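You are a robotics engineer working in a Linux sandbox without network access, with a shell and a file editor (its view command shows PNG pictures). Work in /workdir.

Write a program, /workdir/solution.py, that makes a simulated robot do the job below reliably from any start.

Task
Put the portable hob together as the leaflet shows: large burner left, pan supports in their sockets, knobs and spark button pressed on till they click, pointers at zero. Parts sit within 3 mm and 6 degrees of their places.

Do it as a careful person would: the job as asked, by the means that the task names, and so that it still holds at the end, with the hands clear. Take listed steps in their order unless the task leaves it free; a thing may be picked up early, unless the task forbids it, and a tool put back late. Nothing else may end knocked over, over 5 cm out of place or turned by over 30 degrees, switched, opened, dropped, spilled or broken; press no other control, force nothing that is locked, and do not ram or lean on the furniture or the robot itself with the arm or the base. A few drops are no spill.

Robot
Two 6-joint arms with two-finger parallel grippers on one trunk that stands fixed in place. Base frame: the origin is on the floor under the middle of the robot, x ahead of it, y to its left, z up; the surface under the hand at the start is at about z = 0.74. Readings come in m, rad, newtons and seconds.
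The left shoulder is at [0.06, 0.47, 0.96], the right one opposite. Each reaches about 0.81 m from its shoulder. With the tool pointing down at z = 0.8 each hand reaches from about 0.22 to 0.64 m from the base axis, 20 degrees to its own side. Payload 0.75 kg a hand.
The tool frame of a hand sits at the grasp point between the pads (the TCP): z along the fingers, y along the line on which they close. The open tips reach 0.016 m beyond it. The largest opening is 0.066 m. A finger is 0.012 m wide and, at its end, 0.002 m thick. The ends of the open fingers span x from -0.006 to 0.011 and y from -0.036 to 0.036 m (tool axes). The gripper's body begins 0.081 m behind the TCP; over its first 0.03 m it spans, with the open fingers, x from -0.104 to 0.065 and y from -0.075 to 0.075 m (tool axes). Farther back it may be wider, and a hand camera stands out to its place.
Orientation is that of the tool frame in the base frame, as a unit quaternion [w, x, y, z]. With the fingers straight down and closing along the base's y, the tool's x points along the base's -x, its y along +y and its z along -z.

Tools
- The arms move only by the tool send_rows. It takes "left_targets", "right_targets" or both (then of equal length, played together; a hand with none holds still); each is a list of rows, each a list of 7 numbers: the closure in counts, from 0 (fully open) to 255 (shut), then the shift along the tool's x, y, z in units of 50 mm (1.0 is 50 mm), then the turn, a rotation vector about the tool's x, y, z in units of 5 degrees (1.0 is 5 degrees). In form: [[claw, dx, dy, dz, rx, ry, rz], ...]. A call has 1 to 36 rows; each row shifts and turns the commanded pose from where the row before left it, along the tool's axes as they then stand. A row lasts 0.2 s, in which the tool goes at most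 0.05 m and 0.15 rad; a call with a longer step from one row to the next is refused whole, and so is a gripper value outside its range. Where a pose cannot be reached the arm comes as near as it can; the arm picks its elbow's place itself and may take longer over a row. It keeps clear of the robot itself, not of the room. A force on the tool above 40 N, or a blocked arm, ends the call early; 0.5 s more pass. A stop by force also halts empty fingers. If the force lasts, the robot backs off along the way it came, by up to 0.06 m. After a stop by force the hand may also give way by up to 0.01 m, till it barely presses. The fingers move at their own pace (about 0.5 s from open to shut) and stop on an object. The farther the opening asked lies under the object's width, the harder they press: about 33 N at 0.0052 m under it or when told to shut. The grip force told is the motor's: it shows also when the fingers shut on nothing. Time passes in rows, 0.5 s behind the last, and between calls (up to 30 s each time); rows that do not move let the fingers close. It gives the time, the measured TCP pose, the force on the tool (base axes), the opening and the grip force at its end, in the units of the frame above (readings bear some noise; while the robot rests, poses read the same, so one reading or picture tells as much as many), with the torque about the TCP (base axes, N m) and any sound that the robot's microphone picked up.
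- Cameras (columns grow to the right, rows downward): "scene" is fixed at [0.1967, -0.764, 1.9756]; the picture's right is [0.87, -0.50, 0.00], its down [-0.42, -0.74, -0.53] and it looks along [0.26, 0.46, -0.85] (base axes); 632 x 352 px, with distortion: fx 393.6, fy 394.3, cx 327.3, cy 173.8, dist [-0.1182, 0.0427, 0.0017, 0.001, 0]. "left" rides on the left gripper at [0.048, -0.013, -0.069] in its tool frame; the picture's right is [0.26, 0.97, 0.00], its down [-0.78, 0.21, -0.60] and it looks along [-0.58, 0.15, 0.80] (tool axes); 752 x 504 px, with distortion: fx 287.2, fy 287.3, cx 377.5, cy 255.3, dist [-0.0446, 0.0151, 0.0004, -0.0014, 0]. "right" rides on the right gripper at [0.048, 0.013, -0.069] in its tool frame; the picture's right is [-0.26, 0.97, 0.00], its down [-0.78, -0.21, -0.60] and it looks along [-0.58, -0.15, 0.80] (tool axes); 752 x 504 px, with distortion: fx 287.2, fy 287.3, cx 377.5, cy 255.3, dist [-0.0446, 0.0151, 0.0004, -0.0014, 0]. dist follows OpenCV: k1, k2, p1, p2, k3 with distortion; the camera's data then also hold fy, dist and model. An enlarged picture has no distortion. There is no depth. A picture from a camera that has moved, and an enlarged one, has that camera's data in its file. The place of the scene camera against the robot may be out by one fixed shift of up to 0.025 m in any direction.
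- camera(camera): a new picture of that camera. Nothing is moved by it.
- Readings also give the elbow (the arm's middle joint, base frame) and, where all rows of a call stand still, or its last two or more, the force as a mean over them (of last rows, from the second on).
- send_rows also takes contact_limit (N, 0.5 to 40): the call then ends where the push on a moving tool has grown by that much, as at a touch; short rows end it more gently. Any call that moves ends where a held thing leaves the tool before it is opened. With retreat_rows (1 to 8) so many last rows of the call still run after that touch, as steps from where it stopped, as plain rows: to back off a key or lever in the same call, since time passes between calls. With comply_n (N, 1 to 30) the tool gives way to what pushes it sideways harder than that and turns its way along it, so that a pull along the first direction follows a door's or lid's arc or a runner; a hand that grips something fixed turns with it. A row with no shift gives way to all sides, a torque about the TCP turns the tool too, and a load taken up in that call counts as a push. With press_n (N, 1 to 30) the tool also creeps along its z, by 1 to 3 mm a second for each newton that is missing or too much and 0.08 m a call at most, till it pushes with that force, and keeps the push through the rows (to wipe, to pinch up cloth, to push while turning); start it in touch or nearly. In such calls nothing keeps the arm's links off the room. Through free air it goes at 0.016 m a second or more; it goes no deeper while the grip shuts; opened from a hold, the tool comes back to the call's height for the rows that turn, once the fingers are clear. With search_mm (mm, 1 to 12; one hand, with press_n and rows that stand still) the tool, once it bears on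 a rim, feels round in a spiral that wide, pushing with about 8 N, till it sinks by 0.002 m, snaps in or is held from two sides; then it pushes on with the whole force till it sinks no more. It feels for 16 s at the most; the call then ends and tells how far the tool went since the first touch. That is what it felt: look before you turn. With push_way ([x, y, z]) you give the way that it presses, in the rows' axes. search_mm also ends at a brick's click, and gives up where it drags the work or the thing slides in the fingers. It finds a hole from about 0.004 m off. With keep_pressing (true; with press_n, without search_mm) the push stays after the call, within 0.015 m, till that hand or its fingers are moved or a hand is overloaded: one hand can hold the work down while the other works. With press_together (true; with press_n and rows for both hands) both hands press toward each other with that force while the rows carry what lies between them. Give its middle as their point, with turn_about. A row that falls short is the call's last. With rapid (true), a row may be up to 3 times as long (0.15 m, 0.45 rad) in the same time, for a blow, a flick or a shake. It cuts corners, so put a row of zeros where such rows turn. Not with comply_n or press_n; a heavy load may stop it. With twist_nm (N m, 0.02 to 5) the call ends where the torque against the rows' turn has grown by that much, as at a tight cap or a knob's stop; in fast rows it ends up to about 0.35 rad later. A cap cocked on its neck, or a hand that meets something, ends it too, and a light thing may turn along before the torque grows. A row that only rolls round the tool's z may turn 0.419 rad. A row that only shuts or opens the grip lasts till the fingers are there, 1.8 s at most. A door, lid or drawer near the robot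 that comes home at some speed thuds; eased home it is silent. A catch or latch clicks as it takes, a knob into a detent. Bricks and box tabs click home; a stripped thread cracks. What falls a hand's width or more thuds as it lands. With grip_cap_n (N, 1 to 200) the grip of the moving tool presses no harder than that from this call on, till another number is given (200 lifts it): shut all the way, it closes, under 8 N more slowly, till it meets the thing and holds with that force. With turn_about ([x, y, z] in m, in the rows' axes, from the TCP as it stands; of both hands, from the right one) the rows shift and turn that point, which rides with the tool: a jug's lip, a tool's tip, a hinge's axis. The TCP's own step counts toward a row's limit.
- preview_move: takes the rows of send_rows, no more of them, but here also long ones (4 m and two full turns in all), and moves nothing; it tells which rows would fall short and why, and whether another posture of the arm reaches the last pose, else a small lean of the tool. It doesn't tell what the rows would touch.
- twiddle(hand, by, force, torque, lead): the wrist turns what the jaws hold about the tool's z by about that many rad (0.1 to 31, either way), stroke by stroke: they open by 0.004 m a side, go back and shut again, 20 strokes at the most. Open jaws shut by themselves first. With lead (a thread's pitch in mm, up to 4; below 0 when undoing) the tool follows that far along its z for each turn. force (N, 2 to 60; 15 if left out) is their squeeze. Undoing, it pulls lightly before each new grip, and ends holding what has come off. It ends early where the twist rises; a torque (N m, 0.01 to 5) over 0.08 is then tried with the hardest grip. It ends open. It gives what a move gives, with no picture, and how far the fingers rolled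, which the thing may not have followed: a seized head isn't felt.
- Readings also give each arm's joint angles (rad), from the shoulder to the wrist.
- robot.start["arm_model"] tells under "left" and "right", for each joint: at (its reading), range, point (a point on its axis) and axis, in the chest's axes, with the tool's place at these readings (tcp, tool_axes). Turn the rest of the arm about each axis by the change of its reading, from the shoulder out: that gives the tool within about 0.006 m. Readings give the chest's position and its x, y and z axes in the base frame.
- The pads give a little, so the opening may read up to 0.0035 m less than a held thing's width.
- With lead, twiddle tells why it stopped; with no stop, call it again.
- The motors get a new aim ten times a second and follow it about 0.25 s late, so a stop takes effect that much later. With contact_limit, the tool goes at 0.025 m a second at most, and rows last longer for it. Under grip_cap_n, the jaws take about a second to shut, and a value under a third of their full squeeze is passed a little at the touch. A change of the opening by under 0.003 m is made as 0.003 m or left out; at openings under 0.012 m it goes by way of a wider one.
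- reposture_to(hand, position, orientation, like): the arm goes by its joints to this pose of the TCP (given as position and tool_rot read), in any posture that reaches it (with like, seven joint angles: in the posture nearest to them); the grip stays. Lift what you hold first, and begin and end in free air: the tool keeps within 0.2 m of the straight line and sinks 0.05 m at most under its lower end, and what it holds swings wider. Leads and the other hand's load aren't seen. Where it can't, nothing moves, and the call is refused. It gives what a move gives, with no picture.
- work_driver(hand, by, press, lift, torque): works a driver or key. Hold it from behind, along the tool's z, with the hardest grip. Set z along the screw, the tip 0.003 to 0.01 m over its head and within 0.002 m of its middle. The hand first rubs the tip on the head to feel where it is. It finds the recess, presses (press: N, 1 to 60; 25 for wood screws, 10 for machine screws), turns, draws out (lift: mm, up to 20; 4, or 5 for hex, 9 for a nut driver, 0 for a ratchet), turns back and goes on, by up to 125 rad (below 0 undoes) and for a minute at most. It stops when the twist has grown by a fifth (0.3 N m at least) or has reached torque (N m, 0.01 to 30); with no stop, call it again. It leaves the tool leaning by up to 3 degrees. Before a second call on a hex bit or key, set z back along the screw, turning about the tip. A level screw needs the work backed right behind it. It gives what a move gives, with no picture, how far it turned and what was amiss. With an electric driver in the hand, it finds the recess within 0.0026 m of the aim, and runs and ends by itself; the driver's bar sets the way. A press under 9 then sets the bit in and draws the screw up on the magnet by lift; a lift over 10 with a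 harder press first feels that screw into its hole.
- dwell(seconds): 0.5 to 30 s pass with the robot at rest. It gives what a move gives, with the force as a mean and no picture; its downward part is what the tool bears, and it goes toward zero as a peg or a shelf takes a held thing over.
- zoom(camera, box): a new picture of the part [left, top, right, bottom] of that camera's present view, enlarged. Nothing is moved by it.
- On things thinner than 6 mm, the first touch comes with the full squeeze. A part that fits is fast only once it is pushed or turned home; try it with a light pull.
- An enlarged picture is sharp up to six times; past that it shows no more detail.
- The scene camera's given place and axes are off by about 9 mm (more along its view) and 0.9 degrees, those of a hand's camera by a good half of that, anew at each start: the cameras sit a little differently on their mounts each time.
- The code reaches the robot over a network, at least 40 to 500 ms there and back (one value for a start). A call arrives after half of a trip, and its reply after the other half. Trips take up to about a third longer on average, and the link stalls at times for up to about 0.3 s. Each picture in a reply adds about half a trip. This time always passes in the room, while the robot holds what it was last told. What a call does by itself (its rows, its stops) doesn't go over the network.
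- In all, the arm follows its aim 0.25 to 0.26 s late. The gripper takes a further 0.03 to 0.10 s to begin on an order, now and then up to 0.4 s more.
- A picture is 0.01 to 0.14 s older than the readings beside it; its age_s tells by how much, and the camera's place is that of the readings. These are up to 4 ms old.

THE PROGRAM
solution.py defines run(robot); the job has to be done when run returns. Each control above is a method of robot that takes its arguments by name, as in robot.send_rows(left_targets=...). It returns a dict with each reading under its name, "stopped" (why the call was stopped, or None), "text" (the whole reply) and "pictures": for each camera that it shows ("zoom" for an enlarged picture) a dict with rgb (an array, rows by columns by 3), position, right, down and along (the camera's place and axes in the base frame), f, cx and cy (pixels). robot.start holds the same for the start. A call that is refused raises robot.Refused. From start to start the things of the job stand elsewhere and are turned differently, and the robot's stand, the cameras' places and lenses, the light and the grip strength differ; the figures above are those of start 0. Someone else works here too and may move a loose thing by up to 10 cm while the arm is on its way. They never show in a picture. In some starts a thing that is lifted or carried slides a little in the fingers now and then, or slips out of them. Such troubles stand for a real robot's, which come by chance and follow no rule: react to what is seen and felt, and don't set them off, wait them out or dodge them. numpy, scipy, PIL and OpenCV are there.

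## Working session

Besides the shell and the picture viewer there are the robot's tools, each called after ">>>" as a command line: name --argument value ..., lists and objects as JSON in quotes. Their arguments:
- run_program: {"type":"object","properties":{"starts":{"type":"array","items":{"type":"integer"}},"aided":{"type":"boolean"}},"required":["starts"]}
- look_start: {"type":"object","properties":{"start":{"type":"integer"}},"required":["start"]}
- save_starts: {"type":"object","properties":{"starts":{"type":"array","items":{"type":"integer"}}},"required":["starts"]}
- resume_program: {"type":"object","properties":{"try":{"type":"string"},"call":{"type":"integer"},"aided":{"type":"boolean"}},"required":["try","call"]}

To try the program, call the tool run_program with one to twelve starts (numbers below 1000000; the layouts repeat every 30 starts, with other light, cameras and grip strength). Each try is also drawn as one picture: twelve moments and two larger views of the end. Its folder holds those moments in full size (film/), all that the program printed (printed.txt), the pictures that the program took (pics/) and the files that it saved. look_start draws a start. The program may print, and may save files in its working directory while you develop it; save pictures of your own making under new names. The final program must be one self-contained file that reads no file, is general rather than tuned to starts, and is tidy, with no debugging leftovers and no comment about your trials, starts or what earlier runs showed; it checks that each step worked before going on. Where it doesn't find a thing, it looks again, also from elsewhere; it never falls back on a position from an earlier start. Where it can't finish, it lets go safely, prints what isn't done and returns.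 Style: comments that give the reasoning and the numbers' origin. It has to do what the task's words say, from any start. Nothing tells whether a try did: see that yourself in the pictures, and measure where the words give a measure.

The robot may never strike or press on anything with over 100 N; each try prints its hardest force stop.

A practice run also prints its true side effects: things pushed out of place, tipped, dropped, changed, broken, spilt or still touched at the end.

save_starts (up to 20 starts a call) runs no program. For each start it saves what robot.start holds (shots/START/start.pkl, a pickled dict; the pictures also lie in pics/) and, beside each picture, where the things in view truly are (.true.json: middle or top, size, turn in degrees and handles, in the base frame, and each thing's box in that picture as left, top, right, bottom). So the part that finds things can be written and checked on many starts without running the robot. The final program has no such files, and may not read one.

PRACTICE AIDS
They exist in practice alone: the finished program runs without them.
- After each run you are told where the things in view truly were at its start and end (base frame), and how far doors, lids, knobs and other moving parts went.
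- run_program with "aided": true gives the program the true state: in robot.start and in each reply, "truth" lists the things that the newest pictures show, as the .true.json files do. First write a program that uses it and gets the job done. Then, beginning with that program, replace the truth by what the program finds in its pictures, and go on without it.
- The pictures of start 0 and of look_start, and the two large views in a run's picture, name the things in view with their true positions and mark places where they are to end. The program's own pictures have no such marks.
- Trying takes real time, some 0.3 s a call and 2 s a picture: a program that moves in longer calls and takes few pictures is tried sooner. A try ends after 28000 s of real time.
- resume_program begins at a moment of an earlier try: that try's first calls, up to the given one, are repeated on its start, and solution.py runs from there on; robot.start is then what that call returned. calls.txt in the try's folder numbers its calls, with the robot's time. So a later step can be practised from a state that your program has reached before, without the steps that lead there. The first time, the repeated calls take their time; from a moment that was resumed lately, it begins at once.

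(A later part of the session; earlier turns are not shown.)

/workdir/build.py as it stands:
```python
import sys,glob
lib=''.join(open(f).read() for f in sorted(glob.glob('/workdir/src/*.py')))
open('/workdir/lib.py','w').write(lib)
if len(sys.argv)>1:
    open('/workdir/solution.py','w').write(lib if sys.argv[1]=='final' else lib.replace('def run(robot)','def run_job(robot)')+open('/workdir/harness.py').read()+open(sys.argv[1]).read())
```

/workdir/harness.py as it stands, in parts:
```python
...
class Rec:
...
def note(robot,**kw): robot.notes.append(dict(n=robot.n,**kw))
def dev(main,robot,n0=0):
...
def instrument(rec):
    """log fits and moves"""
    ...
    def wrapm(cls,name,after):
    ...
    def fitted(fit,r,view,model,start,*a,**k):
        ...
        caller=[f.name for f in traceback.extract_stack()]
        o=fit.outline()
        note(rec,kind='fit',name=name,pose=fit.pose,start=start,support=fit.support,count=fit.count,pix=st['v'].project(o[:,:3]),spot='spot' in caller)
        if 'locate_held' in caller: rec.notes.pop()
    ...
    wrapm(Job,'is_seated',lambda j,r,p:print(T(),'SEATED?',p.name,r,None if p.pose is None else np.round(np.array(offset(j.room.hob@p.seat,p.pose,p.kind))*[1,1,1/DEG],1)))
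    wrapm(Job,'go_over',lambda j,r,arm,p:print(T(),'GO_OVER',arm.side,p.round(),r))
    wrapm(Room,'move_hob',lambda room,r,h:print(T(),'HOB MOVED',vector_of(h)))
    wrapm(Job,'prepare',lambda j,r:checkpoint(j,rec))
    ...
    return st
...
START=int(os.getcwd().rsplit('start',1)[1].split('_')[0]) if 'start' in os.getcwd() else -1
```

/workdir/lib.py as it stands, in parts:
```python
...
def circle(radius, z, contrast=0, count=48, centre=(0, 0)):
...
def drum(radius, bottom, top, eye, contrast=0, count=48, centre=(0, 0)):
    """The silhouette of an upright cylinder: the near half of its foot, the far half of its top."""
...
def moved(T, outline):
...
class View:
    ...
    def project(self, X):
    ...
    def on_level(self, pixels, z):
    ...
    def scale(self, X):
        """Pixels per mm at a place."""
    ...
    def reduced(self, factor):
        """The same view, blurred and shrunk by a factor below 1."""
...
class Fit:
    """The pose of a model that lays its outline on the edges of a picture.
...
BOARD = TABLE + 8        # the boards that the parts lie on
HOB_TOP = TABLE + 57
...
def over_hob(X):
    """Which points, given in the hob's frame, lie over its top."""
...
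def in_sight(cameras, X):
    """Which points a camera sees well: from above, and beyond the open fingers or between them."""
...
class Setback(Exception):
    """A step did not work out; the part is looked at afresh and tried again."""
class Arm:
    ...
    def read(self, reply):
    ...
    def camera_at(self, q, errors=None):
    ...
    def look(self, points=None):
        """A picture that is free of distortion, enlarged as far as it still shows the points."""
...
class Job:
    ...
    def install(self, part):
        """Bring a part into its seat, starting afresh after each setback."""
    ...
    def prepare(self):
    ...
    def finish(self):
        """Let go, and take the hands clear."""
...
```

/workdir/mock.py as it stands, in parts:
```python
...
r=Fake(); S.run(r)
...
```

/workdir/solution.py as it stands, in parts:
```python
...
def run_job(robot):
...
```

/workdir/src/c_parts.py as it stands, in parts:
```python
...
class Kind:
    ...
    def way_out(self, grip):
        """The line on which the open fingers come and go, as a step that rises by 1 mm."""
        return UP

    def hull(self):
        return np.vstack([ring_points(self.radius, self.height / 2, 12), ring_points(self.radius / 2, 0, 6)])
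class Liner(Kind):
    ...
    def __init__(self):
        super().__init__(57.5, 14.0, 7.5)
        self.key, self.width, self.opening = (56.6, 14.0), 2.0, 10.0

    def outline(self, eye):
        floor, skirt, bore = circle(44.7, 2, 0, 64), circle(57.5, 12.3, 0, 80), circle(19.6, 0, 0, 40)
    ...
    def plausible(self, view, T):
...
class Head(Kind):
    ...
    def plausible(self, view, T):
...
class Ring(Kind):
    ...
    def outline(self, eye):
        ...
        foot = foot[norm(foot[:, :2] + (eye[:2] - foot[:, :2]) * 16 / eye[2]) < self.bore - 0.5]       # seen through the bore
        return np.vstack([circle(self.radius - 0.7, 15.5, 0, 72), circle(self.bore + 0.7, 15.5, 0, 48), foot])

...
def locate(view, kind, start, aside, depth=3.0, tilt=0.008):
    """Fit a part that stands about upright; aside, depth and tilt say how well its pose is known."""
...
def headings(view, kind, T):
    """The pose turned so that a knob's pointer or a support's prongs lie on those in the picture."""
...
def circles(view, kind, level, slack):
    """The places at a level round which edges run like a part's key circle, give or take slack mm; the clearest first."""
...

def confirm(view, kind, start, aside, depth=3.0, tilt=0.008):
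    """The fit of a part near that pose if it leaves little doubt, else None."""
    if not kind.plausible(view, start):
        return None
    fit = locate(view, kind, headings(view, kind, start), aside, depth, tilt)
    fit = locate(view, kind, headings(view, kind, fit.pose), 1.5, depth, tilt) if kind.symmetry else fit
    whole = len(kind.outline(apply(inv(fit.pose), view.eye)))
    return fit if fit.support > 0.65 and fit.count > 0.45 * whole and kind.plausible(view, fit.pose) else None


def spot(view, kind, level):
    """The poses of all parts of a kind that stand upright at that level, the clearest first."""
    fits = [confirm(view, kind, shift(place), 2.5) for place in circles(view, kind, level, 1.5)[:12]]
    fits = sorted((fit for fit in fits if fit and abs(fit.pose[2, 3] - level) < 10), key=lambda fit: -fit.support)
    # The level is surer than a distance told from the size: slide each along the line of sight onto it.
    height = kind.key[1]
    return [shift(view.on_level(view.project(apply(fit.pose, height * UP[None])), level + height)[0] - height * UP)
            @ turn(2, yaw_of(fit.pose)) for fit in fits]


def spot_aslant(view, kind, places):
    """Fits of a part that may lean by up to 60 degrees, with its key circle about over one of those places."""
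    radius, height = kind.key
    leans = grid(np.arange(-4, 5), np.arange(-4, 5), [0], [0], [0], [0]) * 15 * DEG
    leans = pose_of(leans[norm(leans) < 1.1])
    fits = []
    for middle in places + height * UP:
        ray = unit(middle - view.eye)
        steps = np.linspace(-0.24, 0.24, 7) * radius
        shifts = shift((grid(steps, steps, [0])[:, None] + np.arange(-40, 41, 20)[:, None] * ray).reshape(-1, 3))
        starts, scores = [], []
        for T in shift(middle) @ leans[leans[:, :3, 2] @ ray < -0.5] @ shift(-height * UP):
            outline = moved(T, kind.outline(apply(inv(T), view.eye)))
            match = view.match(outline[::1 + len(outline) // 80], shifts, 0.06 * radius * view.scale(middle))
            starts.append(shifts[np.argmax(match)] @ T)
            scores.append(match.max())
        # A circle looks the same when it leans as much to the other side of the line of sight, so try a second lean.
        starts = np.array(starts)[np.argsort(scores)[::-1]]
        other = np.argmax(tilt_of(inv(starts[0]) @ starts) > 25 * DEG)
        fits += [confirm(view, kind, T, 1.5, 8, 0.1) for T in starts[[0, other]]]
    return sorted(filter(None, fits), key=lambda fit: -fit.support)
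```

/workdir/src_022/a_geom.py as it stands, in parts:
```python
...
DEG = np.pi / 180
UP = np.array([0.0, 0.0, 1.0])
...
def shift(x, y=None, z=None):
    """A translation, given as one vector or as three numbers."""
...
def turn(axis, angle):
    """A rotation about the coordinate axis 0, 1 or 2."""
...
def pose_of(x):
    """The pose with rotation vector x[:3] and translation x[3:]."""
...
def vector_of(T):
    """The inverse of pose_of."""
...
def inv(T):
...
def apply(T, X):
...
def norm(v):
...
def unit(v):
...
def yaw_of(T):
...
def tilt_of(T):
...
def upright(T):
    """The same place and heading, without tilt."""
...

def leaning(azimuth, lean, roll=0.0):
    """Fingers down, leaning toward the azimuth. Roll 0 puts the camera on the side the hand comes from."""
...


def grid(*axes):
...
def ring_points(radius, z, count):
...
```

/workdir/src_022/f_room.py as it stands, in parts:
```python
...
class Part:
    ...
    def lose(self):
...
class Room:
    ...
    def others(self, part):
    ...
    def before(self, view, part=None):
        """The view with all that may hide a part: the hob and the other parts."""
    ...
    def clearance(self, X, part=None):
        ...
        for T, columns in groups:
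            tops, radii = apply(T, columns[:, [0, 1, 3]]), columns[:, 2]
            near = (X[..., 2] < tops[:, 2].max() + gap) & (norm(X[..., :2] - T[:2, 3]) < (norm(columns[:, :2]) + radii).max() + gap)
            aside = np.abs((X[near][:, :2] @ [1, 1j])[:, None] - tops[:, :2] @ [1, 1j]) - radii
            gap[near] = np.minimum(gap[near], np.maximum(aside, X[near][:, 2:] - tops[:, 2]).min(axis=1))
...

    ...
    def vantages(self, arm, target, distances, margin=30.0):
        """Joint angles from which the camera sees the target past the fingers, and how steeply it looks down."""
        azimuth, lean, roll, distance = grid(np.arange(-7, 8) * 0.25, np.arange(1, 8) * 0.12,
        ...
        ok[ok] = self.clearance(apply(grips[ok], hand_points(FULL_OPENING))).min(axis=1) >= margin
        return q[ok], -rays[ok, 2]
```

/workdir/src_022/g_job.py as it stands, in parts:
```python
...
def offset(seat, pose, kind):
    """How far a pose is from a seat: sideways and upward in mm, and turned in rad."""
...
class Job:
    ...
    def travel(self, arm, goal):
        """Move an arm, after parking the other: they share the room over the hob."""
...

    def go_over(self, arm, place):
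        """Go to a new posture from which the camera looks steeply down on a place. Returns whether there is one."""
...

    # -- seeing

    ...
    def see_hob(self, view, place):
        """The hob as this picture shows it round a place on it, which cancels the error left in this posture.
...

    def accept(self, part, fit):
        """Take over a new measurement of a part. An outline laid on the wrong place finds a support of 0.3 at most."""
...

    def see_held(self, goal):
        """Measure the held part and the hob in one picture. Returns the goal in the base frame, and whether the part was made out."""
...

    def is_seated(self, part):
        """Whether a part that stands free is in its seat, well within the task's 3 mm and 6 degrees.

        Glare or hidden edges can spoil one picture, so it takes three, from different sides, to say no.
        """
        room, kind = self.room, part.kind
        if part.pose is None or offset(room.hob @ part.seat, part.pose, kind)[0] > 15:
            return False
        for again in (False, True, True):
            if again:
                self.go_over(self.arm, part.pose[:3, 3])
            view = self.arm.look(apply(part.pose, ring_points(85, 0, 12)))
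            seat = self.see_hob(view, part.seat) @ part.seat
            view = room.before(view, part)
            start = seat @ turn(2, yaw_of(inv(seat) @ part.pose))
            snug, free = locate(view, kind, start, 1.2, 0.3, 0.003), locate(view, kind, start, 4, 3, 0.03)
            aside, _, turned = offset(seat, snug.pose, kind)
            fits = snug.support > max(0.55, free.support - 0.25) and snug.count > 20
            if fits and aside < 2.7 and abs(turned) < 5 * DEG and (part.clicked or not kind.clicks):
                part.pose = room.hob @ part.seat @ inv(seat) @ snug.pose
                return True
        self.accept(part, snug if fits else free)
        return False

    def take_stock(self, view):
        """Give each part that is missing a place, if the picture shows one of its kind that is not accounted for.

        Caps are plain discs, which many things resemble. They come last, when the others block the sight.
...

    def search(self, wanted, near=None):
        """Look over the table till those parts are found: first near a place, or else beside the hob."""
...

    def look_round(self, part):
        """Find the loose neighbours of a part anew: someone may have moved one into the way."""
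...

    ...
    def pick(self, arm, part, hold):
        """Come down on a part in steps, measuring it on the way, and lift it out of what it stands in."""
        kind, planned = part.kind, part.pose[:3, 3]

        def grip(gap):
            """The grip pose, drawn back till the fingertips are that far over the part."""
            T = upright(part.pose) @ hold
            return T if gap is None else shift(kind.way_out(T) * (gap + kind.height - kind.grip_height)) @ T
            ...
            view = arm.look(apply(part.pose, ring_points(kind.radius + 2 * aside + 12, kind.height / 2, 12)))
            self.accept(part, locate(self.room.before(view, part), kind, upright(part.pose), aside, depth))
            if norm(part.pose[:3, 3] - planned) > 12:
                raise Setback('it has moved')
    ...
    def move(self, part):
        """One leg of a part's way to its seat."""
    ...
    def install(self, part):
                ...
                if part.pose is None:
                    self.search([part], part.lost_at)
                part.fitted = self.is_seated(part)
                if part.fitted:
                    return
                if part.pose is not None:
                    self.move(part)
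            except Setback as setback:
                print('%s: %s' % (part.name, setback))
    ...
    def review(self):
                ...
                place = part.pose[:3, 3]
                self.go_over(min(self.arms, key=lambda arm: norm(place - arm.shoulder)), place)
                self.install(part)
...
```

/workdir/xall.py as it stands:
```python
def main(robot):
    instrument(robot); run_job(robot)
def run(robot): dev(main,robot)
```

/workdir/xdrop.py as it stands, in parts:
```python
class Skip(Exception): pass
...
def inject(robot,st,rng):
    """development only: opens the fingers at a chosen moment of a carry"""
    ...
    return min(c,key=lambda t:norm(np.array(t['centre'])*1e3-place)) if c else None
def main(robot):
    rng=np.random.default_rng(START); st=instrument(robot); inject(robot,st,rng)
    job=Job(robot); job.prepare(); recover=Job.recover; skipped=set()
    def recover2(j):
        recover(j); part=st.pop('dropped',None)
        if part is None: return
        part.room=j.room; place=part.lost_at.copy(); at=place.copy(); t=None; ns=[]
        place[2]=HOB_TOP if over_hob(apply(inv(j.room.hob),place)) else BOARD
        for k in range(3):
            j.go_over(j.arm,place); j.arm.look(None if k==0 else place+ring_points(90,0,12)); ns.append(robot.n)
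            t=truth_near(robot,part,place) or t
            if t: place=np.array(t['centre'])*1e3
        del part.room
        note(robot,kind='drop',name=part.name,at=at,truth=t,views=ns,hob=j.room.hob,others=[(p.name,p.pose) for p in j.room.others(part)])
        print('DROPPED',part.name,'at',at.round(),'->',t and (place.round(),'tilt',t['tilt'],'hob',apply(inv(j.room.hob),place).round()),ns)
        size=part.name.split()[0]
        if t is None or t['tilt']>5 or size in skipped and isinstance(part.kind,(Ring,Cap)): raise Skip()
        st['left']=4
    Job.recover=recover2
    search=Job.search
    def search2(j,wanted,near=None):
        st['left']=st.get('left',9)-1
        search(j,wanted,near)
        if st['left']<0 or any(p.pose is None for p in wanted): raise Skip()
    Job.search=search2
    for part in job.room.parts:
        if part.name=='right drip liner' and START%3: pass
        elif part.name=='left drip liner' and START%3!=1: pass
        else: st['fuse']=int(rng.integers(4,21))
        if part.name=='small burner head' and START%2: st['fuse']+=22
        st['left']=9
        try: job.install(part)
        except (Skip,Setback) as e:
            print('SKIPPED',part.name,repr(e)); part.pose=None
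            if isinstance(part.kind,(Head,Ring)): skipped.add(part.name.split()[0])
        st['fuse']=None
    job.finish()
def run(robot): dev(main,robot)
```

```bash
cd /workdir && python - <<'E'
def sub(f,a,b):
    s=open(f).read(); assert s.count(a)==1,(f,a,s.count(a)); open(f,'w').write(s.replace(a,b))
P='src/c_parts.py'; J='src/g_job.py'; R='src/f_room.py'; G='src/a_geom.py'
sub(G,'''def leaning(azimuth''','''def settled(T):
    """A part's pose without its tilt, if that is no more than pictures feign (6 degrees)."""
    return upright(T) if tilt_of(T) < 0.1 else T


def leaning(azimuth''')
sub(P,"np.vstack([circle(self.radius - 0.7, 15.5, 0, 72), circle(self.bore","np.vstack([drum(self.radius - 0.7, 5, 15.5, eye, 0, 72), circle(self.bore")
sub(P,'''        return UP

    def hull''','''        way = UP - grip[2, 1] * grip[:3, 1]      # as steep as can be without closing in on the part
        return way / way[2]

    def hull''')
sub(P,'''        self.key, self.width, self.opening = (56.6, 14.0), 2.0, 10.0
''','''        self.key, self.width, self.opening = (56.6, 14.0), 2.0, 10.0
        self.columns = np.vstack([[0, 0, 47, 2], np.insert(ring_points(52, 14, 36), 2, 6.0, axis=1)])     # floor and wall
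''')
s=open(P).read(); i=s.index('def confirm(')
s=s[:i]+'''def confirm(view, kind, start, aside, depth=3.0, tilt=0.008):
    """The fit of a part near that pose, if the colours are right and a good part of its outline shows; else None."""
    if not kind.plausible(view, start):
        return None
    fit = locate(view, kind, headings(view, kind, start), aside, depth, tilt)
    fit = locate(view, kind, headings(view, kind, fit.pose), 1.5, depth, tilt) if kind.symmetry else fit
    whole = len(kind.outline(apply(inv(fit.pose), view.eye)))
    return fit if fit.support > 0.55 and fit.count > 0.45 * whole and kind.plausible(view, fit.pose) else None


def clearest_first(fits):
    return sorted(filter(None, fits), key=lambda fit: -fit.support)


def spot(view, kind, level):
    """The poses of all parts of a kind that stand upright at that level, the clearest first."""
    fits = clearest_first(confirm(view, kind, shift(place), 2.5) for place in circles(view, kind, level, 1.5)[:12])
    # The level is surer than a distance told from the size: slide each along the line of sight onto it.
    height = kind.key[1]
    return [shift(view.on_level(view.project(apply(fit.pose, height * UP[None])), level + height)[0] - height * UP)
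            @ turn(2, yaw_of(fit.pose)) for fit in fits if fit.support > 0.65 and abs(fit.pose[2, 3] - level) < 10]


def spot_aslant(view, kind, near, within):
    """Poses that a part may have near a place, if it leans by up to 60 degrees and lies up to 30 mm higher or lower."""
    radius, height = kind.key
    places = circles(view, kind, near[2], max(0.12 * radius, 1.5))
    leans = grid(np.arange(-4, 5), np.arange(-4, 5), [0], [0], [0], [0]) * 15 * DEG
    leans, fits = pose_of(leans[norm(leans) < 1.1]), []
    coarse = view.reduced(min(kind.sharpest, max(25 / radius, 0.6)) / view.scale(near))
    for middle in places[norm(places - near) < within][:4] + height * UP:
        ray, steps = unit(middle - view.eye), np.linspace(-0.24, 0.24, 7) * min(radius, 40)
        shifts = shift((grid(steps, steps, [0])[:, None] + np.arange(-30, 31, 15)[:, None] * ray).reshape(-1, 3))
        starts, scores = [], []
        for T in shift(middle) @ leans[leans[:, :3, 2] @ ray < -0.5] @ shift(-height * UP):
            outline = moved(T, kind.outline(apply(inv(T), view.eye)))
            match = coarse.match(outline[::1 + len(outline) // 80], shifts, 1)
            starts.append(shifts[np.argmax(match)] @ T)
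            scores.append(match.max())
        starts = np.array(starts)[np.argsort(scores)[::-1]]
        for _ in range(3):      # a circle looks the same when it leans the other way from the line of sight
            fits.append(confirm(view, kind, starts[0], 1.5, 8, 0.1))
            starts = starts[tilt_of(inv(starts[0]) @ starts) > 20 * DEG]
    return [fit.pose for fit in clearest_first(fits)]


def agreed(views, kind, guesses):
    """Of several guesses at a part's pose, the one that pictures from different sides bear out best; or None."""
    def trial(pose):
        fits = [locate(view, kind, pose, 2, 2, 0.03) for view in views if unit(view.eye - pose[:3, 3]) @ pose[:3, 2] > 0.5]
        fits = [fit for fit in fits if fit.support > 0.55 and fit.count > 30 and kind.plausible(fit.view, fit.pose)]
        if len(fits) < 3:
            return 0.0, None
        mean = pose @ pose_of(np.mean([vector_of(inv(pose) @ fit.pose) for fit in fits], axis=0))
        return sum(fit.support for fit in fits), settled(mean)

    return max(map(trial, guesses), key=lambda result: result[0])[1]
'''
open(P,'w').write(s)

sub(R,'''            tops, radii = apply(T, columns[:, [0, 1, 3]]), columns[:, 2]
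            near = (X[..., 2] < tops[:, 2].max() + gap) & (norm(X[..., :2] - T[:2, 3]) < (norm(columns[:, :2]) + radii).max() + gap)
''','''            radii = columns[:, 2]
            tops = apply(T, columns[:, [0, 1, 3]]) + np.outer(radii * np.sin(tilt_of(T)), UP)
            extent = (norm(tops[:, :2] - T[:2, 3]) + radii).max()
            near = (X[..., 2] < tops[:, 2].max() + gap) & (norm(X[..., :2] - T[:2, 3]) < extent + gap)
''')
sub(R,"past the fingers, and how steeply it looks down.","past the fingers, and the directions in which it then looks at it.")
sub(R,"return q[ok], -rays[ok, 2]","return q[ok], rays[ok]")

s=open(J).read()
a=s.index('    def go_over('); b=s.index('    # -- seeing')
s=s[:a]+'''    def nearest(self, place):
        return min(self.arms, key=lambda arm: norm(place - arm.shoulder))

    def go_over(self, arm, place, views=()):
        """Go where the camera looks steeply down on a place, from another side than in those views. Returns whether it can."""
        q, rays = self.room.vantages(arm, place, [250])
        if len(q):
            way = norm(q - arm.q)
            likeness = sum(np.exp(-(norm(rays - unit(place - view.eye)) / 0.5) ** 2) for view in views)
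            arm.claw = 0.0
            self.travel(arm, q[np.argmax(-5 * rays[:, 2] - 2 * likeness - 0.3 * way - 9 * (way < 0.5))])
        return len(q) > 0

'''+s[b:]
a=s.index('    def accept('); b=s.index('    def see_held(')
s=s[:a]+s[b:]
a=s.index('    def is_seated('); b=s.index('    def take_stock(')
s=s[:a]+'''    def is_seated(self, part):
        """Whether a part that stands free is in its seat, well within the task's 3 mm and 6 degrees.

        Glare or hidden edges can spoil one picture, so it takes three, from different sides, to say no.
        """
        room, kind, views = self.room, part.kind, []
        if offset(room.hob @ part.seat, part.pose, kind)[0] > 15 or tilt_of(part.pose) > 0.2:
            return False
        for again in (False, True, True):
            if again:
                self.go_over(self.arm, part.pose[:3, 3], views[1:])
            view = self.arm.look(apply(part.pose, ring_points(85, 0, 12)))
            seat = self.see_hob(view, part.seat) @ part.seat
            views.append(room.before(view, part))
            start = seat @ turn(2, yaw_of(inv(seat) @ part.pose))
            snug, free = locate(views[-1], kind, start, 1.2, 0.3, 0.003), locate(views[-1], kind, start, 4, 3, 0.03)
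            aside, _, turned = offset(seat, snug.pose, kind)
            fits = snug.support > max(0.55, free.support - 0.25) and snug.count > 20
            if fits and aside < 2.7 and abs(turned) < 5 * DEG and (part.clicked or not kind.clicks):
                part.pose = room.hob @ part.seat @ inv(seat) @ snug.pose
                return True
        part.pose = snug.pose
        if not fits and not self.survey(part, snug.pose):
            raise Setback('it is not where it was put')
        return False

'''+s[b:]
a=s.index('    def search('); b=s.index('    def look_round(')
s=s[:a]+'''    def scan(self, near=None):
        """Pictures of the table, each with the place it aims at: first near a place, or else beside the hob."""
        room, eyes = self.room, []
        cells = grid(np.arange(-220, 141, 30), np.arange(-540, 541, 30), [0.0])
        beside = ~over_hob(cells)
        cells = apply(room.hob, cells + np.outer(beside, (BOARD - HOB_TOP) * UP))
        apart = norm(cells[:, None] - cells)
        if near is None:
            hope = np.where(beside & (apart[~beside].min(axis=0) < 290) & (np.abs(cells[:, 1] - room.hob[1, 3]) > 200), 1, 0.05)
        else:
            hope = 0.01 + np.exp(-(norm((cells - near)[:, :2]) / 110) ** 2)
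        for _ in range(24):
            at_work = np.array([self.nearest(cell) in self.out for cell in cells])
            best = np.argmax((apart < 100) @ hope * (1 + 2 * at_work))
            arm = self.nearest(cells[best])
            q, _ = room.vantages(arm, cells[best], [260, 320])
            hope[apart[best] < 50] *= 0.5
            if len(q):
                cameras = arm.camera_at(q)
                seen = in_sight(cameras, cells)
                stale = sum(norm(cameras[:, :3, 3] - eye) < 80 for eye in eyes)     # it would show the same again
                choice = np.argmax(seen @ hope * (1 - 0.04 * norm(q - arm.q)) / (1 + stale))
                hope[seen[choice]] *= 0.15
                eyes.append(cameras[choice, :3, 3])
                arm.claw = 0.0
                self.travel(arm, q[choice])
                yield arm.look(), cells[best]

    def search(self, wanted, near=None):
        """Look over the table till those parts are found standing upright."""
        for view, _ in self.scan(near) if wanted else ():
            self.take_stock(view)
            if all(part.pose is not None for part in wanted):
                break

    def survey(self, part, guess):
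        """Look at where a part seems to lie from three to five sides, to learn how it leans. Returns whether it is there."""
        kind, views, guesses = part.kind, [], [guess]
        middle = apply(guess, kind.key[1] * UP)
        part.pose = guess                   # the hand keeps clear of it
        while len(views) < 5 and self.go_over(self.nearest(middle), middle, views):
            views.append(self.room.before(self.arm.look(middle + ring_points(kind.radius + 45, 0, 12)), part))
            guesses += spot_aslant(views[-1], kind, middle - kind.key[1] * UP, 30)[:3]
            pose = agreed(views, kind, guesses) if len(views) >= 3 else None
            if pose is not None:
                part.pose = pose
                return True
            if len(guesses) < len(views):
                break
        part.lose()
        return False

    def find(self, part):
        """Look for a part that is lost. If it has fallen, it may lean on anything."""
        room, kind, near, tried = self.room, part.kind, part.lost_at, []
        for view, place in self.scan(near):
            self.take_stock(view)
            guesses = [] if part.pose is None else [part.pose]
            for level in sorted((BOARD + 12, HOB_TOP + 25), key=lambda level: abs(level - place[2])):
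                guesses += spot_aslant(room.before(view, part), kind, np.r_[place[:2], level], 160)[:2]
            # The other part of its sort, seen nearer or farther, would pass for it.
            known = [other.pose for other in room.others(part) if type(other.kind) is type(kind)]
            for guess in guesses:
                sights = unit(apply(np.array([guess] + known + tried), kind.key[1] * UP[None])[:, 0] - view.eye)
                if np.all(norm(sights[1:] - sights[0]) > 0.04):
                    tried.append(guess)
                    if self.survey(part, guess):
                        return
            part.pose, part.lost_at = None, near
        raise Setback('it is not to be found')

'''+s[b:]
open(J,'w').write(s)
sub(J,"T = upright(part.pose) @ hold","T = settled(part.pose) @ hold")
sub(J,'''            self.accept(part, locate(self.room.before(view, part), kind, upright(part.pose), aside, depth))
''','''            fit = locate(self.room.before(view, part), kind, settled(part.pose), aside, depth, tilt)
            if fit.support < 0.42 or fit.count < 15:          # an outline laid on the wrong place finds 0.3 at most
                part.lose()
                raise Setback('it is not where it was expected')
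            part.pose = fit.pose
''')
sub(J,'''        kind, planned = part.kind, part.pose[:3, 3]
''','''        kind, planned = part.kind, part.pose[:3, 3]
        tilt = 0.008 if tilt_of(part.pose) < 0.1 else min(kind.sway, 0.03)
''')
sub(J,'''                    self.search([part], part.lost_at)
''','''                    self.find(part)
''')
sub(J,'''                if part.pose is not None:
                    self.move(part)
''','''                self.move(part)
''')
sub(J,"self.go_over(min(self.arms, key=lambda arm: norm(place - arm.shoulder)), place)","self.go_over(self.nearest(place), place)")
sub('harness.py',"lambda j,r,arm,p:print(T(),'GO_OVER'","lambda j,r,arm,p,*a:print(T(),'GO_OVER'")
sub('harness.py',"spot='spot' in caller)","spot=quiet)")
sub('harness.py',"        o=fit.outline()\n        note(rec,kind='fit',name=name,pose=fit.pose,start=start,support=fit.support,count=fit.count,pix=st['v'].project(o[:,:3]),spot=quiet)","        if 'spot_aslant' in caller or 'agreed' in caller: return\n        o=fit.outline(); quiet='spot' in caller\n        note(rec,kind='fit',name=name,pose=fit.pose,start=start,support=fit.support,count=fit.count,pix=st['v'].project(o[:,:3]),spot=quiet)")
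sub('harness.py',"    wrapm(Room,'move_hob'","""    sv=Job.survey
    def survey(j,part,guess):
        n0=rec.n; others=[(p.name,p.pose) for p in j.room.others(part)]; r=sv(j,part,guess); ns=[x['n'] for x in rec.notes if x['kind']=='look' and x['n']>n0]
        name={'Liner':'drip liner','Support':'pan support','Knob':'hob knob'}.get(type(part.kind).__name__,part.name); mid=lambda P:apply(P,part.kind.height/2*UP)
        tr=[t for l in rec.log if l[0] in ns for t in l[3].get('truth') or [] if t['name']==name]
        t=min(tr,key=lambda t:norm(np.array(t['centre'])*1e3-mid(guess))) if tr else None
        d=lambda P:'%s tilt %.0f az %.0f'%(mid(P).round(),tilt_of(P)/DEG,np.arctan2(P[1,2],P[0,2])/DEG)
        print(T(),'SURVEY',part.name,ns,'guess',d(guess),'->',r and d(part.pose),'| true',t and ((np.array(t['centre'])*1e3).round(),t['tilt']))
        note(rec,kind='survey',name=part.name,views=ns,guess=guess,pose=part.pose,truth=t,hob=j.room.hob,others=others); return r
    Job.survey=survey
    wrapm(Room,'move_hob'""")
E
python build.py xall.py; cat mock.py
```

```text
"""python mock.py START : runs solution.py against a fake robot with stubbed vision"""
import sys,os,pickle,json,numpy as np,types
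sys.path.insert(0,'/workdir')
from world import setup
s=int(sys.argv[1]); d=f'/tmp/mock/m_start{s}'; os.makedirs(d,exist_ok=True)
tarms,world=setup(s); start=pickle.load(open(f'/workdir/shots/{s}/start.pkl','rb'))
os.chdir(d); S=types.ModuleType('S'); exec(compile(open('/workdir/solution.py').read(),'solution.py','exec'),S.__dict__)
from lib import *
import inspect,textwrap
exec(textwrap.dedent(inspect.getsource(Arm.inverse)).replace('a + b - 6','a + b - .5').replace('def inverse','def inverse2')); Arm.inverse=inverse2
rng=np.random.default_rng(s); opts=sys.argv[2:]
class Fake:
    class Refused(Exception): pass
    def __init__(r):
        r.start=start; r.A={a.side:a for a in tarms}; r.t=0; r.hold={}; r.worst=99; r.pics=0; r.calls=0
        for a in tarms: a.cmd=a.forward(a.q); a.w=66; a.lag=np.array([0,19,12,0,2,0])/1e3
    def reply(r,stopped=None,text=''):
        o=dict(stopped=stopped,text=text,time_s=r.t,pictures={},heard=text[7:] or None)
        for k,a in r.A.items(): o.update({k+'_joint angles':np.insert(a.signs*a.q,2,0),k+'_width':a.w/1e3,k+'_ft_force':[0,0,0],k+'_grasp_force':0})
        return o
    def go(r,a,j):
        c,short=a.inverse(a.cmd); c=c+j; old=a.q; lv=a.levers(a.q); pl=a.PLAY+a.PLAY_PER_LEVER*abs(lv); a.q=np.clip(a.q,c+a.SAG*lv-pl,c+a.SAG*lv+pl)
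        if np.abs(a.q-old).max()>0.4: print('MOCK joint jump',a.q,old)
        h=r.hold.get(a.side)
        if h:
            p,T=h; p.pose=a.grip@T
            for other in world.parts:
                seat=world.hob@other.seat
                if type(other.kind) is type(p.kind) and norm(seat[:2,3]-p.pose[:2,3])<25 and p.pose[2,3]<seat[2,3]-.3:
                    a.q=a.aim(a.grip[:3,3]+seat[:3,3]-p.pose[:3,3]); p.pose=a.grip@T
        near=min(world.parts,key=lambda p:norm(p.pose[:2,3]-a.grip[:2,3])-(44 if p.kind.radius>50 else 0))
        c=world.clearance(apply(a.grip,hand_points(a.w)),h[0] if h else near).min()
        if c<0: print('MOCK touch %.1f'%c,a.side,a.grip[:3,3].round())
    def send_rows(r,**k):
        side='left' if 'left_targets' in k else 'right'; a=r.A[side]; rows=np.array(k[side+'_targets']); r.calls+=1
        assert 1<=len(rows)<=36 and norm(rows[:,1:4]).max()<=1 and norm(rows[:,4:]).max()*5*DEG<=.15 and np.isfinite(rows).all()
        j=rng.normal(size=6)*[1,1,2,2,2,2]/1e3; r.t+=.75+.2*len(rows); text=''
        for row in rows:
            want=66*(1-row[0]/255); h=r.hold.get(side)
            if h and want>h[0].kind.width+1:
                p=h[0]; p.pose=upright(p.pose); del r.hold[side]; h=None
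            if not h and want<1 and a.w>want+1:
                for p in world.parts:
                    g=apply(inv(p.pose),a.grip[:3,3]); r0=51 if p.kind.radius==57.5 else 44 if p.kind.radius==71 else 0
                    if abs(norm(g[:2])-r0)<4 and abs(g[2]-p.kind.grip_height)<5: h=r.hold[side]=(p,inv(a.grip)@p.pose)
            a.w=h[0].kind.width-.5 if h else want
            a.cmd=a.cmd@pose_of(np.r_[row[4:]*5*DEG,row[1:4]*50]); r.go(a,j)
            if h and h[0].kind.clicks and a.cmd[2,3]<a.forward(a.q)[2,3]-8: text='heard: snap'
            if h and 'drop' in opts and h[0].pose[2,3]>830 and rng.random()<.01:
                p=h[0]; T=upright(p.pose); on=np.all(np.abs(apply(inv(world.hob),T[:3,3])-HOB_MIDDLE)[:2]<HOB_HALF[:2]); T[2,3]=HOB_TOP if on else BOARD; p.pose=T; del r.hold[side]; a.w=0
                print('MOCK drop',p.name,T[:3,3]); return r.reply('the thing left the tool')
        return r.reply(text=text)
    def reposture_to(r,hand,position,orientation,like):
        a=r.A[hand]; a.cmd=a.forward(a.signs*np.delete(like,2)); r.go(a,0); r.t+=1; return r.reply()
    def zoom(r,camera,box):
        a=r.A[camera]; f,c,size=a.lens; assert 0<=box[0]<box[2]<=size[0] and 0<=box[1]<box[3]<=size[1],box
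        r.cam=a.camera_at(a.q); k=size[0]/(box[2]-box[0]); r.t+=.4; r.pics+=1
        return dict(pictures=dict(zoom=dict(rgb=np.zeros((size[1],size[0],3),np.uint8),f=f*k,cx=(c[0]-box[0])*k,cy=(c[1]-box[1])*k)))
def same(a,b): return type(a).__name__==type(b).__name__ and a.radius==b.radius
del S.Fit.pose
def finit(f,view,model,start,sigma,about=None,search=True):
    span=[2*max(sigma[3:])] if sigma is not None else [0]
    f.view,f.model,f.pose,f.support,f.count,f.information,f.spread=view,model,start,0,0,np.eye(6)*[1e6,1e6,1e6,9,9,9],np.ones(6)*.1
    E=view.camera@inv(r.cam)
    if hasattr(model,'__self__'):
        k=model.__self__; c=[E@p.pose for p in world.parts if same(p.kind,k) and norm((E@p.pose)[:3,3]-start[:3,3])<max(span)+5]
        if not c: return
        n=k.symmetry; y=yaw_of(inv(c[0])@start); f.pose=c[0]@turn(2,y-wrap(y,2*np.pi/n) if n else y)
    elif model.__name__=='hob_outline': f.pose=E@world.hob
    o=f.outline(); f.count=len(o); f.support=1. if f.count>=12 else 0
S.Fit.__init__=finit
S.find_hob=lambda v:(lambda f:f if f.count>120 else None)(S.Fit(v,S.hob_outline,world.hob,None))
S.spot=lambda v,k,level:[S.Fit(v,k.outline,p.pose,None).pose for p in world.parts if same(p.kind,k) and abs(p.pose[2,3]-level)<10 and v.sees(apply(p.pose,ring_points(k.radius,k.height,16))).mean()>.8]
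for K in (S.Liner,S.Head,S.Ring,S.Cap,S.Support,S.Knob,S.Button): K.plausible=lambda *a:True
S.headings=lambda v,k,T:T
r=Fake(); S.run(r)
ok=[p.name for p in world.parts if not any(same(q.kind,p.kind) and norm((world.hob@p.seat)[:3,3]-q.pose[:3,3])<3 and abs(offset(world.hob@p.seat,q.pose,p.kind)[2])<.1 for q in world.parts)]
print('start',s,'time %.0f calls %d pics %d'%(r.t,r.calls,r.pics),'not seated:',ok)
```

```bash
cd /workdir && python - <<'E'
s=open('xdrop.py').read(); i=s.index('def main(robot)')
s=s[:i]+'''def main(robot):
    rng=np.random.default_rng(START+SEED); st=instrument(robot)
    if START>=30: return run_job(robot)
    inject(robot,st,rng)
    job=Job(robot); job.prepare(); skipped=set(); scan,find=Job.scan,Job.find
    def arm_fuse(part):
        st['fuse']=int(rng.integers(3,22))+(22 if part.name=='small burner head' and rng.random()<.5 else 0)
    def scan2(j,near=None):
        for k,(view,place) in enumerate(scan(j,near)):
            part=st.get('dropped')
            if part is not None:
                part.room=j.room; t=truth_near(robot,part,near); del part.room
                if t:
                    del st['dropped']; c=np.array(t['centre'])*1e3; st['drops']+=1
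                    print('DROPPED',part.name,'at',near.round(),'->',c.round(),'tilt',t['tilt'],'hob',apply(inv(j.room.hob),c).round(),'n',robot.n)
                    note(robot,kind='drop',name=part.name,at=near,truth=t,views=[robot.n],hob=j.room.hob,others=[(p.name,p.pose) for p in j.room.others(part)])
                    if t['tilt']>MAXTILT: raise Skip()
                    if t['tilt']<5 and st['drops']<2: arm_fuse(part)
            if k>9: raise Skip()
            yield view,place
    def find2(j,part):
        st['left']-=1
        if st['left']<0: raise Skip()
        find(j,part)
    Job.scan,Job.find=scan2,find2
    for part in job.room.parts[:LAST]:
        st['left']=5; st['drops']=0; st.pop('dropped',None)
        if part.name.split()[0] in skipped and isinstance(part.kind,(Ring,Cap)): print('LEFT OUT',part.name); continue
        if not(isinstance(part.kind,Liner) and (START+job.room.parts.index(part))%2): arm_fuse(part)
        try: job.install(part); print('INSTALLED',part.name)
        except (Skip,Setback) as e:
            print('SKIPPED',part.name,repr(e)); part.pose=None
            if isinstance(part.kind,(Head,Ring)): skipped.add(part.name.split()[0])
        st['fuse']=None
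    job.finish()
SEED,MAXTILT,LAST=0,60,10
def run(robot): dev(main,robot)
'''
open('xdrop.py','w').write(s)
E
python build.py xall.py && (time python mock.py 3 drop | tail -5; grep -c . /tmp/mock/m_start3/log.txt; grep "SURVEY\|MOCK\|Trace\|Error\|hob is\|Not fit\|Giving" /tmp/mock/m_start3/log.txt | head -30)
```

```text
calls 1075 cpu 557
start 3 time 2651 calls 625 pics 447 not seated: ['right knob', 'spark button', 'left knob']
1369
MOCK touch -0.6 left [574.  32. 801.]
MOCK touch -0.3 left [576.  33. 802.]
MOCK drop right knob [475.62 -63.66 797.  ]
n301 t571 SURVEY right knob [299, 301] guess [476. -64. 811.] tilt 0 az -126 -> False | true None
n361 t732 SURVEY right knob [359, 361] guess [476. -64. 811.] tilt 0 az 14 -> False | true None
n421 t893 SURVEY right knob [419, 421] guess [476. -64. 811.] tilt 0 az 92 -> False | true None
n481 t1054 SURVEY right knob [479, 481] guess [476. -64. 811.] tilt 0 az 81 -> False | true None
n541 t1216 SURVEY right knob [539, 541] guess [476. -64. 811.] tilt 0 az 102 -> False | true None
n601 t1377 SURVEY right knob [599, 601] guess [476. -64. 811.] tilt 0 az -101 -> False | true None
n661 t1538 SURVEY right knob [659, 661] guess [476. -64. 811.] tilt 0 az 150 -> False | true None
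n721 t1699 SURVEY right knob [719, 721] guess [476. -64. 811.] tilt 0 az -76 -> False | true None
n781 t1860 SURVEY right knob [779, 781] guess [476. -64. 811.] tilt 0 az -83 -> False | true None
n841 t2021 SURVEY right knob [839, 841] guess [476. -64. 811.] tilt 0 az 52 -> False | true None
n901 t2182 SURVEY right knob [899, 901] guess [476. -64. 811.] tilt 0 az -96 -> False | true None
n961 t2343 SURVEY right knob [959, 961] guess [476. -64. 811.] tilt 0 az 94 -> False | true None
n1021 t2504 SURVEY right knob [1019, 1021] guess [476. -64. 811.] tilt 0 az -104 -> False | true None
Giving up: the right knob could not be fitted
Not fitted: right knob, spark button, left knob
real	8m18.139s
user	9m16.187s
sys	0m2.595s
```

```bash
cd /workdir && grep -B6 -A2 "MOCK touch" /tmp/mock/m_start3/log.txt | cut -c1-170 | head -24; python - <<'E'
def sub(f,a,b):
    s=open(f).read(); assert s.count(a)==1,(f,a,s.count(a)); open(f,'w').write(s.replace(a,b))
J='src/g_job.py'
sub(J,'''            pose = agreed(views, kind, guesses) if len(views) >= 3 else None
            if pose is not None:
                part.pose = pose
                return True
            if len(guesses) < len(views):
                break
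''','''            if len(views) >= 3:
                pose = agreed(views, kind, guesses)
                if pose is not None:
                    part.pose = pose
                    return True
                if len(guesses) == 1:
                    break
''')
sub('mock.py',"S.headings=","S.spot_aslant=lambda *a:[]\nS.headings=")
E
python build.py xall.py && (time python mock.py 3 drop | tail -5; grep "SURVEY\|MOCK\|Trace\|Error\|hob is\|Not fit\|Giving" /tmp/mock/m_start3/log.txt | head -30)
```

```text
n62 t143  held vs seat [0.  0.1 0.1 0.2 0.5 7.5]
n63 t146   mv l 1 by [-0.3  0.  -9.5] err [ 0.5 -0.5  1.9] dq [ 0 -2 -1 -1  0  0] F [0 0 0] w 1.5
n64 t146   held Liner57 sup 1.00 n 103 d [-0. -0. -0.] [-0. -0. -0.]
n64 t146   fit hob_outline sup 1.00 n 125 d [-0. -0. -0.] [0. 0. 0.]
n64 t146  held vs seat [-0.2 -0.   0.   0.  -0.   0.1]
n65 t148  opening (10.0,) 10.0 0
MOCK touch -0.6 left [574.  32. 801.]
n66 t150   mv l 1 by [-10.7  26.8  30.5] err [-1.2  0.3 -2. ] dq [ 0  1  4 -1  0  0] F [0 0 0] w 10.0
n66 t150 SEATED? right drip liner False [180.    0.1   0. ]
--
n103 t210  held vs seat [-0.  -0.3 -0.1  0.5  0.2  8.4]
n104 t212   mv l 1 by [ -1.    0.2 -10.4] err [ 0.6 -0.5  2.1] dq [ 0 -2 -3  1  2 -1] F [0 0 0] w 1.5
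n105 t212   held Liner57 sup 1.00 n 100 d [-0.  0.  0.] [-0.  0. -0.]
n105 t212   fit hob_outline sup 1.00 n 128 d [ 0. -0. -0.] [0. 0. 0.]
n105 t212  held vs seat [-0.1 -0.1 -0.1  0.  -0.   0.2]
n106 t214  opening (10.0,) 10.0 0
MOCK touch -0.3 left [576.  33. 802.]
n107 t217   mv l 1 by [-10.8  26.7  30.5] err [-0.2  0.8 -0.5] dq [ 1 -1  3  0  0  0] F [0 0 0] w 10.0
n108 t217   fit hob_outline sup 1.00 n 128 d [-0. -0.  0.] [-0.  0.  0.]
calls 387 cpu 87
start 3 time 730 calls 240 pics 144 not seated: []
MOCK touch -0.6 left [574.  32. 801.]
MOCK touch -0.3 left [576.  33. 802.]
MOCK drop right knob [475.62 -63.66 797.  ]
n303 t576 SURVEY right knob [299, 301, 303] guess [476. -64. 811.] tilt 0 az -126 -> [473. -62. 811.] tilt 29 az 177 | true None
The hob is put together.
real	1m23.624s
user	1m27.555s
sys	0m1.039s
```

```bash
cd /workdir && python - <<'E'
s=open('mock.py').read()
s=s.replace("    E=view.camera@inv(r.cam)\n","    E=CAM.setdefault(view.camera.tobytes(),view.camera@inv(r.cam))\n").replace("del S.Fit.pose","CAM={}\ndel S.Fit.pose")
open('mock.py','w').write(s)
E
python build.py xdrop.py
```

```text
(no output)
```

>>> run_program --starts '[34,35,42,7]' --aided true

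```text
start 34: the program ran to its end; ended at 1068 s after 473 calls; force stops 0; side effects: none; picture: runs/023_start34/film.png
truly, at the start (base frame, m): portable hob middle [0.542, -0.109, 0.776], turned -88.0 degrees; drip liner middle [0.455, 0.279, 0.755], turned -81.0 degrees; large burner head middle [0.588, 0.173, 0.765], turned -81.0 degrees; large flame ring middle [0.567, -0.358, 0.756], turned -90.0 degrees; large burner cap middle [0.479, -0.358, 0.754], turned -90.0 degrees; pan support middle [0.442, -0.482, 0.779], turned -90.0 degrees; drip liner middle [0.613, 0.304, 0.755], turned -81.0 degrees; small burner head middle [0.672, 0.187, 0.765], turned -81.0 degrees; small flame ring middle [0.402, -0.358, 0.756], turned -90.0 degrees; small burner cap middle [0.649, -0.358, 0.754], turned -90.0 degrees; pan support middle [0.612, -0.482, 0.779], turned -90.0 degrees; hob knob middle [0.515, 0.157, 0.761], turned -56.0 degrees; hob knob middle [0.421, 0.142, 0.761], turned -121.0 degrees; spark button middle [0.462, 0.189, 0.757], turned -171.0 degrees; drip liner board middle [0.541, 0.247, 0.752], turned -81.0 degrees
truly, at the end (base frame, m): portable hob middle [0.542, -0.109, 0.776], turned -88.0 degrees; drip liner middle [0.571, -0.198, 0.804], turned -45.0 degrees; large burner head middle [0.564, -0.018, 0.814], turned -52.0 degrees; large flame ring middle [0.564, -0.018, 0.833], turned -112.0 degrees; large burner cap middle [0.564, -0.018, 0.842], turned -144.0 degrees; pan support middle [0.572, -0.197, 0.828], turned 2.0 degrees; drip liner middle [0.565, -0.018, 0.804], turned -84.0 degrees; small burner head middle [0.571, -0.197, 0.814], turned -97.0 degrees; small flame ring middle [0.571, -0.198,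 0.833], turned 173.0 degrees; small burner cap middle [0.572, -0.199, 0.842], turned -67.0 degrees; pan support middle [0.565, -0.017, 0.828], turned -88.0 degrees; hob knob middle [0.444, -0.022, 0.812], turned -88.0 degrees; hob knob middle [0.451, -0.202, 0.812], turned -88.0 degrees; spark button middle [0.448, -0.112, 0.808], turned -119.0 degrees; pan support board middle [0.527, -0.44, 0.744], turned -90.0 degrees; drip liner board middle [0.541, 0.247, 0.752], turned -81.0 degrees
calls 473 cpu 197

start 35: the program ran to its end; ended at 847 s after 389 calls; force stops 0; side effects: none; picture: runs/023_start35/film.png
truly, at the start (base frame, m): portable hob middle [0.561, -0.11, 0.776], turned -90.0 degrees; drip liner middle [0.481, 0.301, 0.755], turned -96.0 degrees; large burner head middle [0.584, 0.165, 0.765], turned -96.0 degrees; large flame ring middle [0.568, -0.36, 0.756], turned -91.0 degrees; large burner cap middle [0.48, -0.359, 0.754], turned -91.0 degrees; pan support middle [0.441, -0.483, 0.779], turned -91.0 degrees; drip liner middle [0.641, 0.285, 0.755], turned -96.0 degrees; small burner head middle [0.668, 0.157, 0.765], turned -96.0 degrees; small flame ring middle [0.403, -0.358, 0.756], turned -91.0 degrees; small burner cap middle [0.65, -0.361, 0.754], turned -91.0 degrees; pan support middle [0.611, -0.485, 0.779], turned -91.0 degrees; hob knob middle [0.509, 0.167, 0.761], turned -71.0 degrees; hob knob middle [0.414, 0.177, 0.761], turned -136.0 degrees; spark button middle [0.465, 0.212, 0.757], turned 174.0 degrees; drip liner board middle [0.557, 0.248, 0.752], turned -96.0 degrees
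truly, at the end (base frame, m): portable hob middle [0.561, -0.11, 0.776], turned -90.0 degrees; drip liner middle [0.587, -0.199, 0.804], turned -51.0 degrees; large burner head middle [0.587, -0.02, 0.814], turned -56.0 degrees; large flame ring middle [0.587, -0.019, 0.833], turned -116.0 degrees; large burner cap middle [0.587, -0.019, 0.842], turned -146.0 degrees; pan support middle [0.586, -0.199, 0.828], turned 180.0 degrees; drip liner middle [0.587, -0.02, 0.804], turned -96.0 degrees; small burner head middle [0.587, -0.199, 0.814], turned -100.0 degrees; small flame ring middle [0.587, -0.2, 0.833], turned -8.0 degrees; small burner cap middle [0.588, -0.2, 0.842], turned -67.0 degrees; pan support middle [0.587, -0.019, 0.828], turned -90.0 degrees; hob knob middle [0.467, -0.02, 0.812], turned -91.0 degrees; hob knob middle [0.467, -0.2, 0.812], turned -90.0 degrees; spark button middle [0.467, -0.11, 0.808], turned 67.0 degrees; pan support board middle [0.527, -0.442, 0.744], turned -91.0 degrees; drip liner board middle [0.557, 0.248, 0.752], turned -96.0 degrees
calls 389 cpu 133

start 42: the program ran to its end; ended at 930 s after 440 calls; force stops 0; side effects: none; picture: runs/023_start42/film.png
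truly, at the start (base frame, m): portable hob middle [0.547, -0.105, 0.776], turned -90.0 degrees; drip liner middle [0.484, 0.303, 0.755], turned -92.0 degrees; large burner head middle [0.594, 0.174, 0.765], turned -92.0 degrees; large flame ring middle [0.567, -0.358, 0.756], turned -90.0 degrees; large burner cap middle [0.479, -0.358, 0.754], turned -90.0 degrees; pan support middle [0.442, -0.482, 0.779], turned -90.0 degrees; drip liner middle [0.644, 0.297, 0.755], turned -92.0 degrees; small burner head middle [0.679, 0.17, 0.765], turned -92.0 degrees; small flame ring middle [0.402, -0.358, 0.756], turned -90.0 degrees; small burner cap middle [0.649, -0.358, 0.754], turned -90.0 degrees; pan support middle [0.612, -0.482, 0.779], turned -90.0 degrees; hob knob middle [0.519, 0.172, 0.761], turned -67.0 degrees; hob knob middle [0.424, 0.175, 0.761], turned -132.0 degrees; spark button middle [0.473, 0.214, 0.757], turned 178.0 degrees; drip liner board middle [0.563, 0.255, 0.752], turned -92.0 degrees
truly, at the end (base frame, m): portable hob middle [0.547, -0.105, 0.776], turned -90.0 degrees; drip liner middle [0.574, -0.195, 0.804], turned -42.0 degrees; large burner head middle [0.573, -0.015, 0.814], turned -58.0 degrees; large flame ring middle [0.573, -0.016, 0.833], turned -116.0 degrees; large burner cap middle [0.574, -0.016, 0.842], turned -151.0 degrees; pan support middle [0.573, -0.195, 0.828], turned 0.0 degrees; drip liner middle [0.573, -0.015, 0.804], turned -83.0 degrees; small burner head middle [0.573, -0.194, 0.814], turned -145.0 degrees; small flame ring middle [0.573, -0.194, 0.833], turned 2.0 degrees; small burner cap middle [0.574, -0.194, 0.842], turned -70.0 degrees; pan support middle [0.573, -0.015, 0.828], turned -90.0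 degrees; hob knob middle [0.453, -0.015, 0.812], turned -90.0 degrees; hob knob middle [0.453, -0.195, 0.812], turned -91.0 degrees; spark button middle [0.453, -0.105, 0.808], turned -135.0 degrees; pan support board middle [0.527, -0.44, 0.744], turned -90.0 degrees; drip liner board middle [0.563, 0.255, 0.752], turned -92.0 degrees
calls 440 cpu 169

start 7: the program ran to its end; ended at 1208 s after 418 calls; force stops 0; side effects: none; picture: runs/023_start7/film.png
truly, at the start (base frame, m): portable hob middle [0.52, -0.106, 0.776], turned -88.0 degrees; drip liner middle [0.478, 0.318, 0.755], turned -91.0 degrees; large burner head middle [0.59, 0.191, 0.765], turned -91.0 degrees; large flame ring middle [0.553, -0.362, 0.756], turned -92.0 degrees; large burner cap middle [0.465, -0.359, 0.754], turned -92.0 degrees; pan support middle [0.424, -0.482, 0.779], turned -92.0 degrees; drip liner middle [0.638, 0.315, 0.755], turned -91.0 degrees; small burner head middle [0.675, 0.189, 0.765], turned -91.0 degrees; small flame ring middle [0.388, -0.356, 0.756], turned -92.0 degrees; small burner cap middle [0.635, -0.364, 0.754], turned -92.0 degrees; pan support middle [0.594, -0.487, 0.779], turned -92.0 degrees; hob knob middle [0.515, 0.187, 0.761], turned -66.0 degrees; hob knob middle [0.42, 0.189, 0.761], turned -131.0 degrees; spark button middle [0.469, 0.228, 0.757], turned 179.0 degrees; pan support board middle [0.51, -0.442, 0.744], turned -92.0 degrees; drip liner board middle [0.557, 0.271, 0.752], turned -91.0 degrees
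truly, at the end (base frame, m): portable hob middle [0.52, -0.106, 0.776], turned -88.0 degrees; drip liner middle [0.551, -0.195, 0.804], turned -49.0 degrees; large burner head middle [0.536, -0.032, 0.825], turned -139.0 degrees; large flame ring middle [0.553, -0.362, 0.756], turned -92.0 degrees; large burner cap middle [0.465, -0.359, 0.754], turned -92.0 degrees; pan support middle [0.424, -0.481, 0.779], turned -92.0 degrees; drip liner middle [0.543, -0.014, 0.804], turned -116.0 degrees; small burner head middle [0.55, -0.194, 0.814], turned -110.0 degrees; small burner cap middle [0.549, -0.193, 0.842], turned -64.0 degrees; pan support middle [0.659, -0.178, 0.795], turned -90.0 degrees; hob knob middle [0.515, 0.187, 0.761], turned -66.0 degrees; hob knob middle [0.42, 0.189, 0.761], turned -131.0 degrees; spark button middle [0.469, 0.228, 0.757], turned 179.0 degrees; pan support board middle [0.51, -0.442, 0.744], turned -92.0 degrees; drip liner board middle [0.557, 0.271, 0.752], turned -91.0 degrees
calls 418 cpu 417
```

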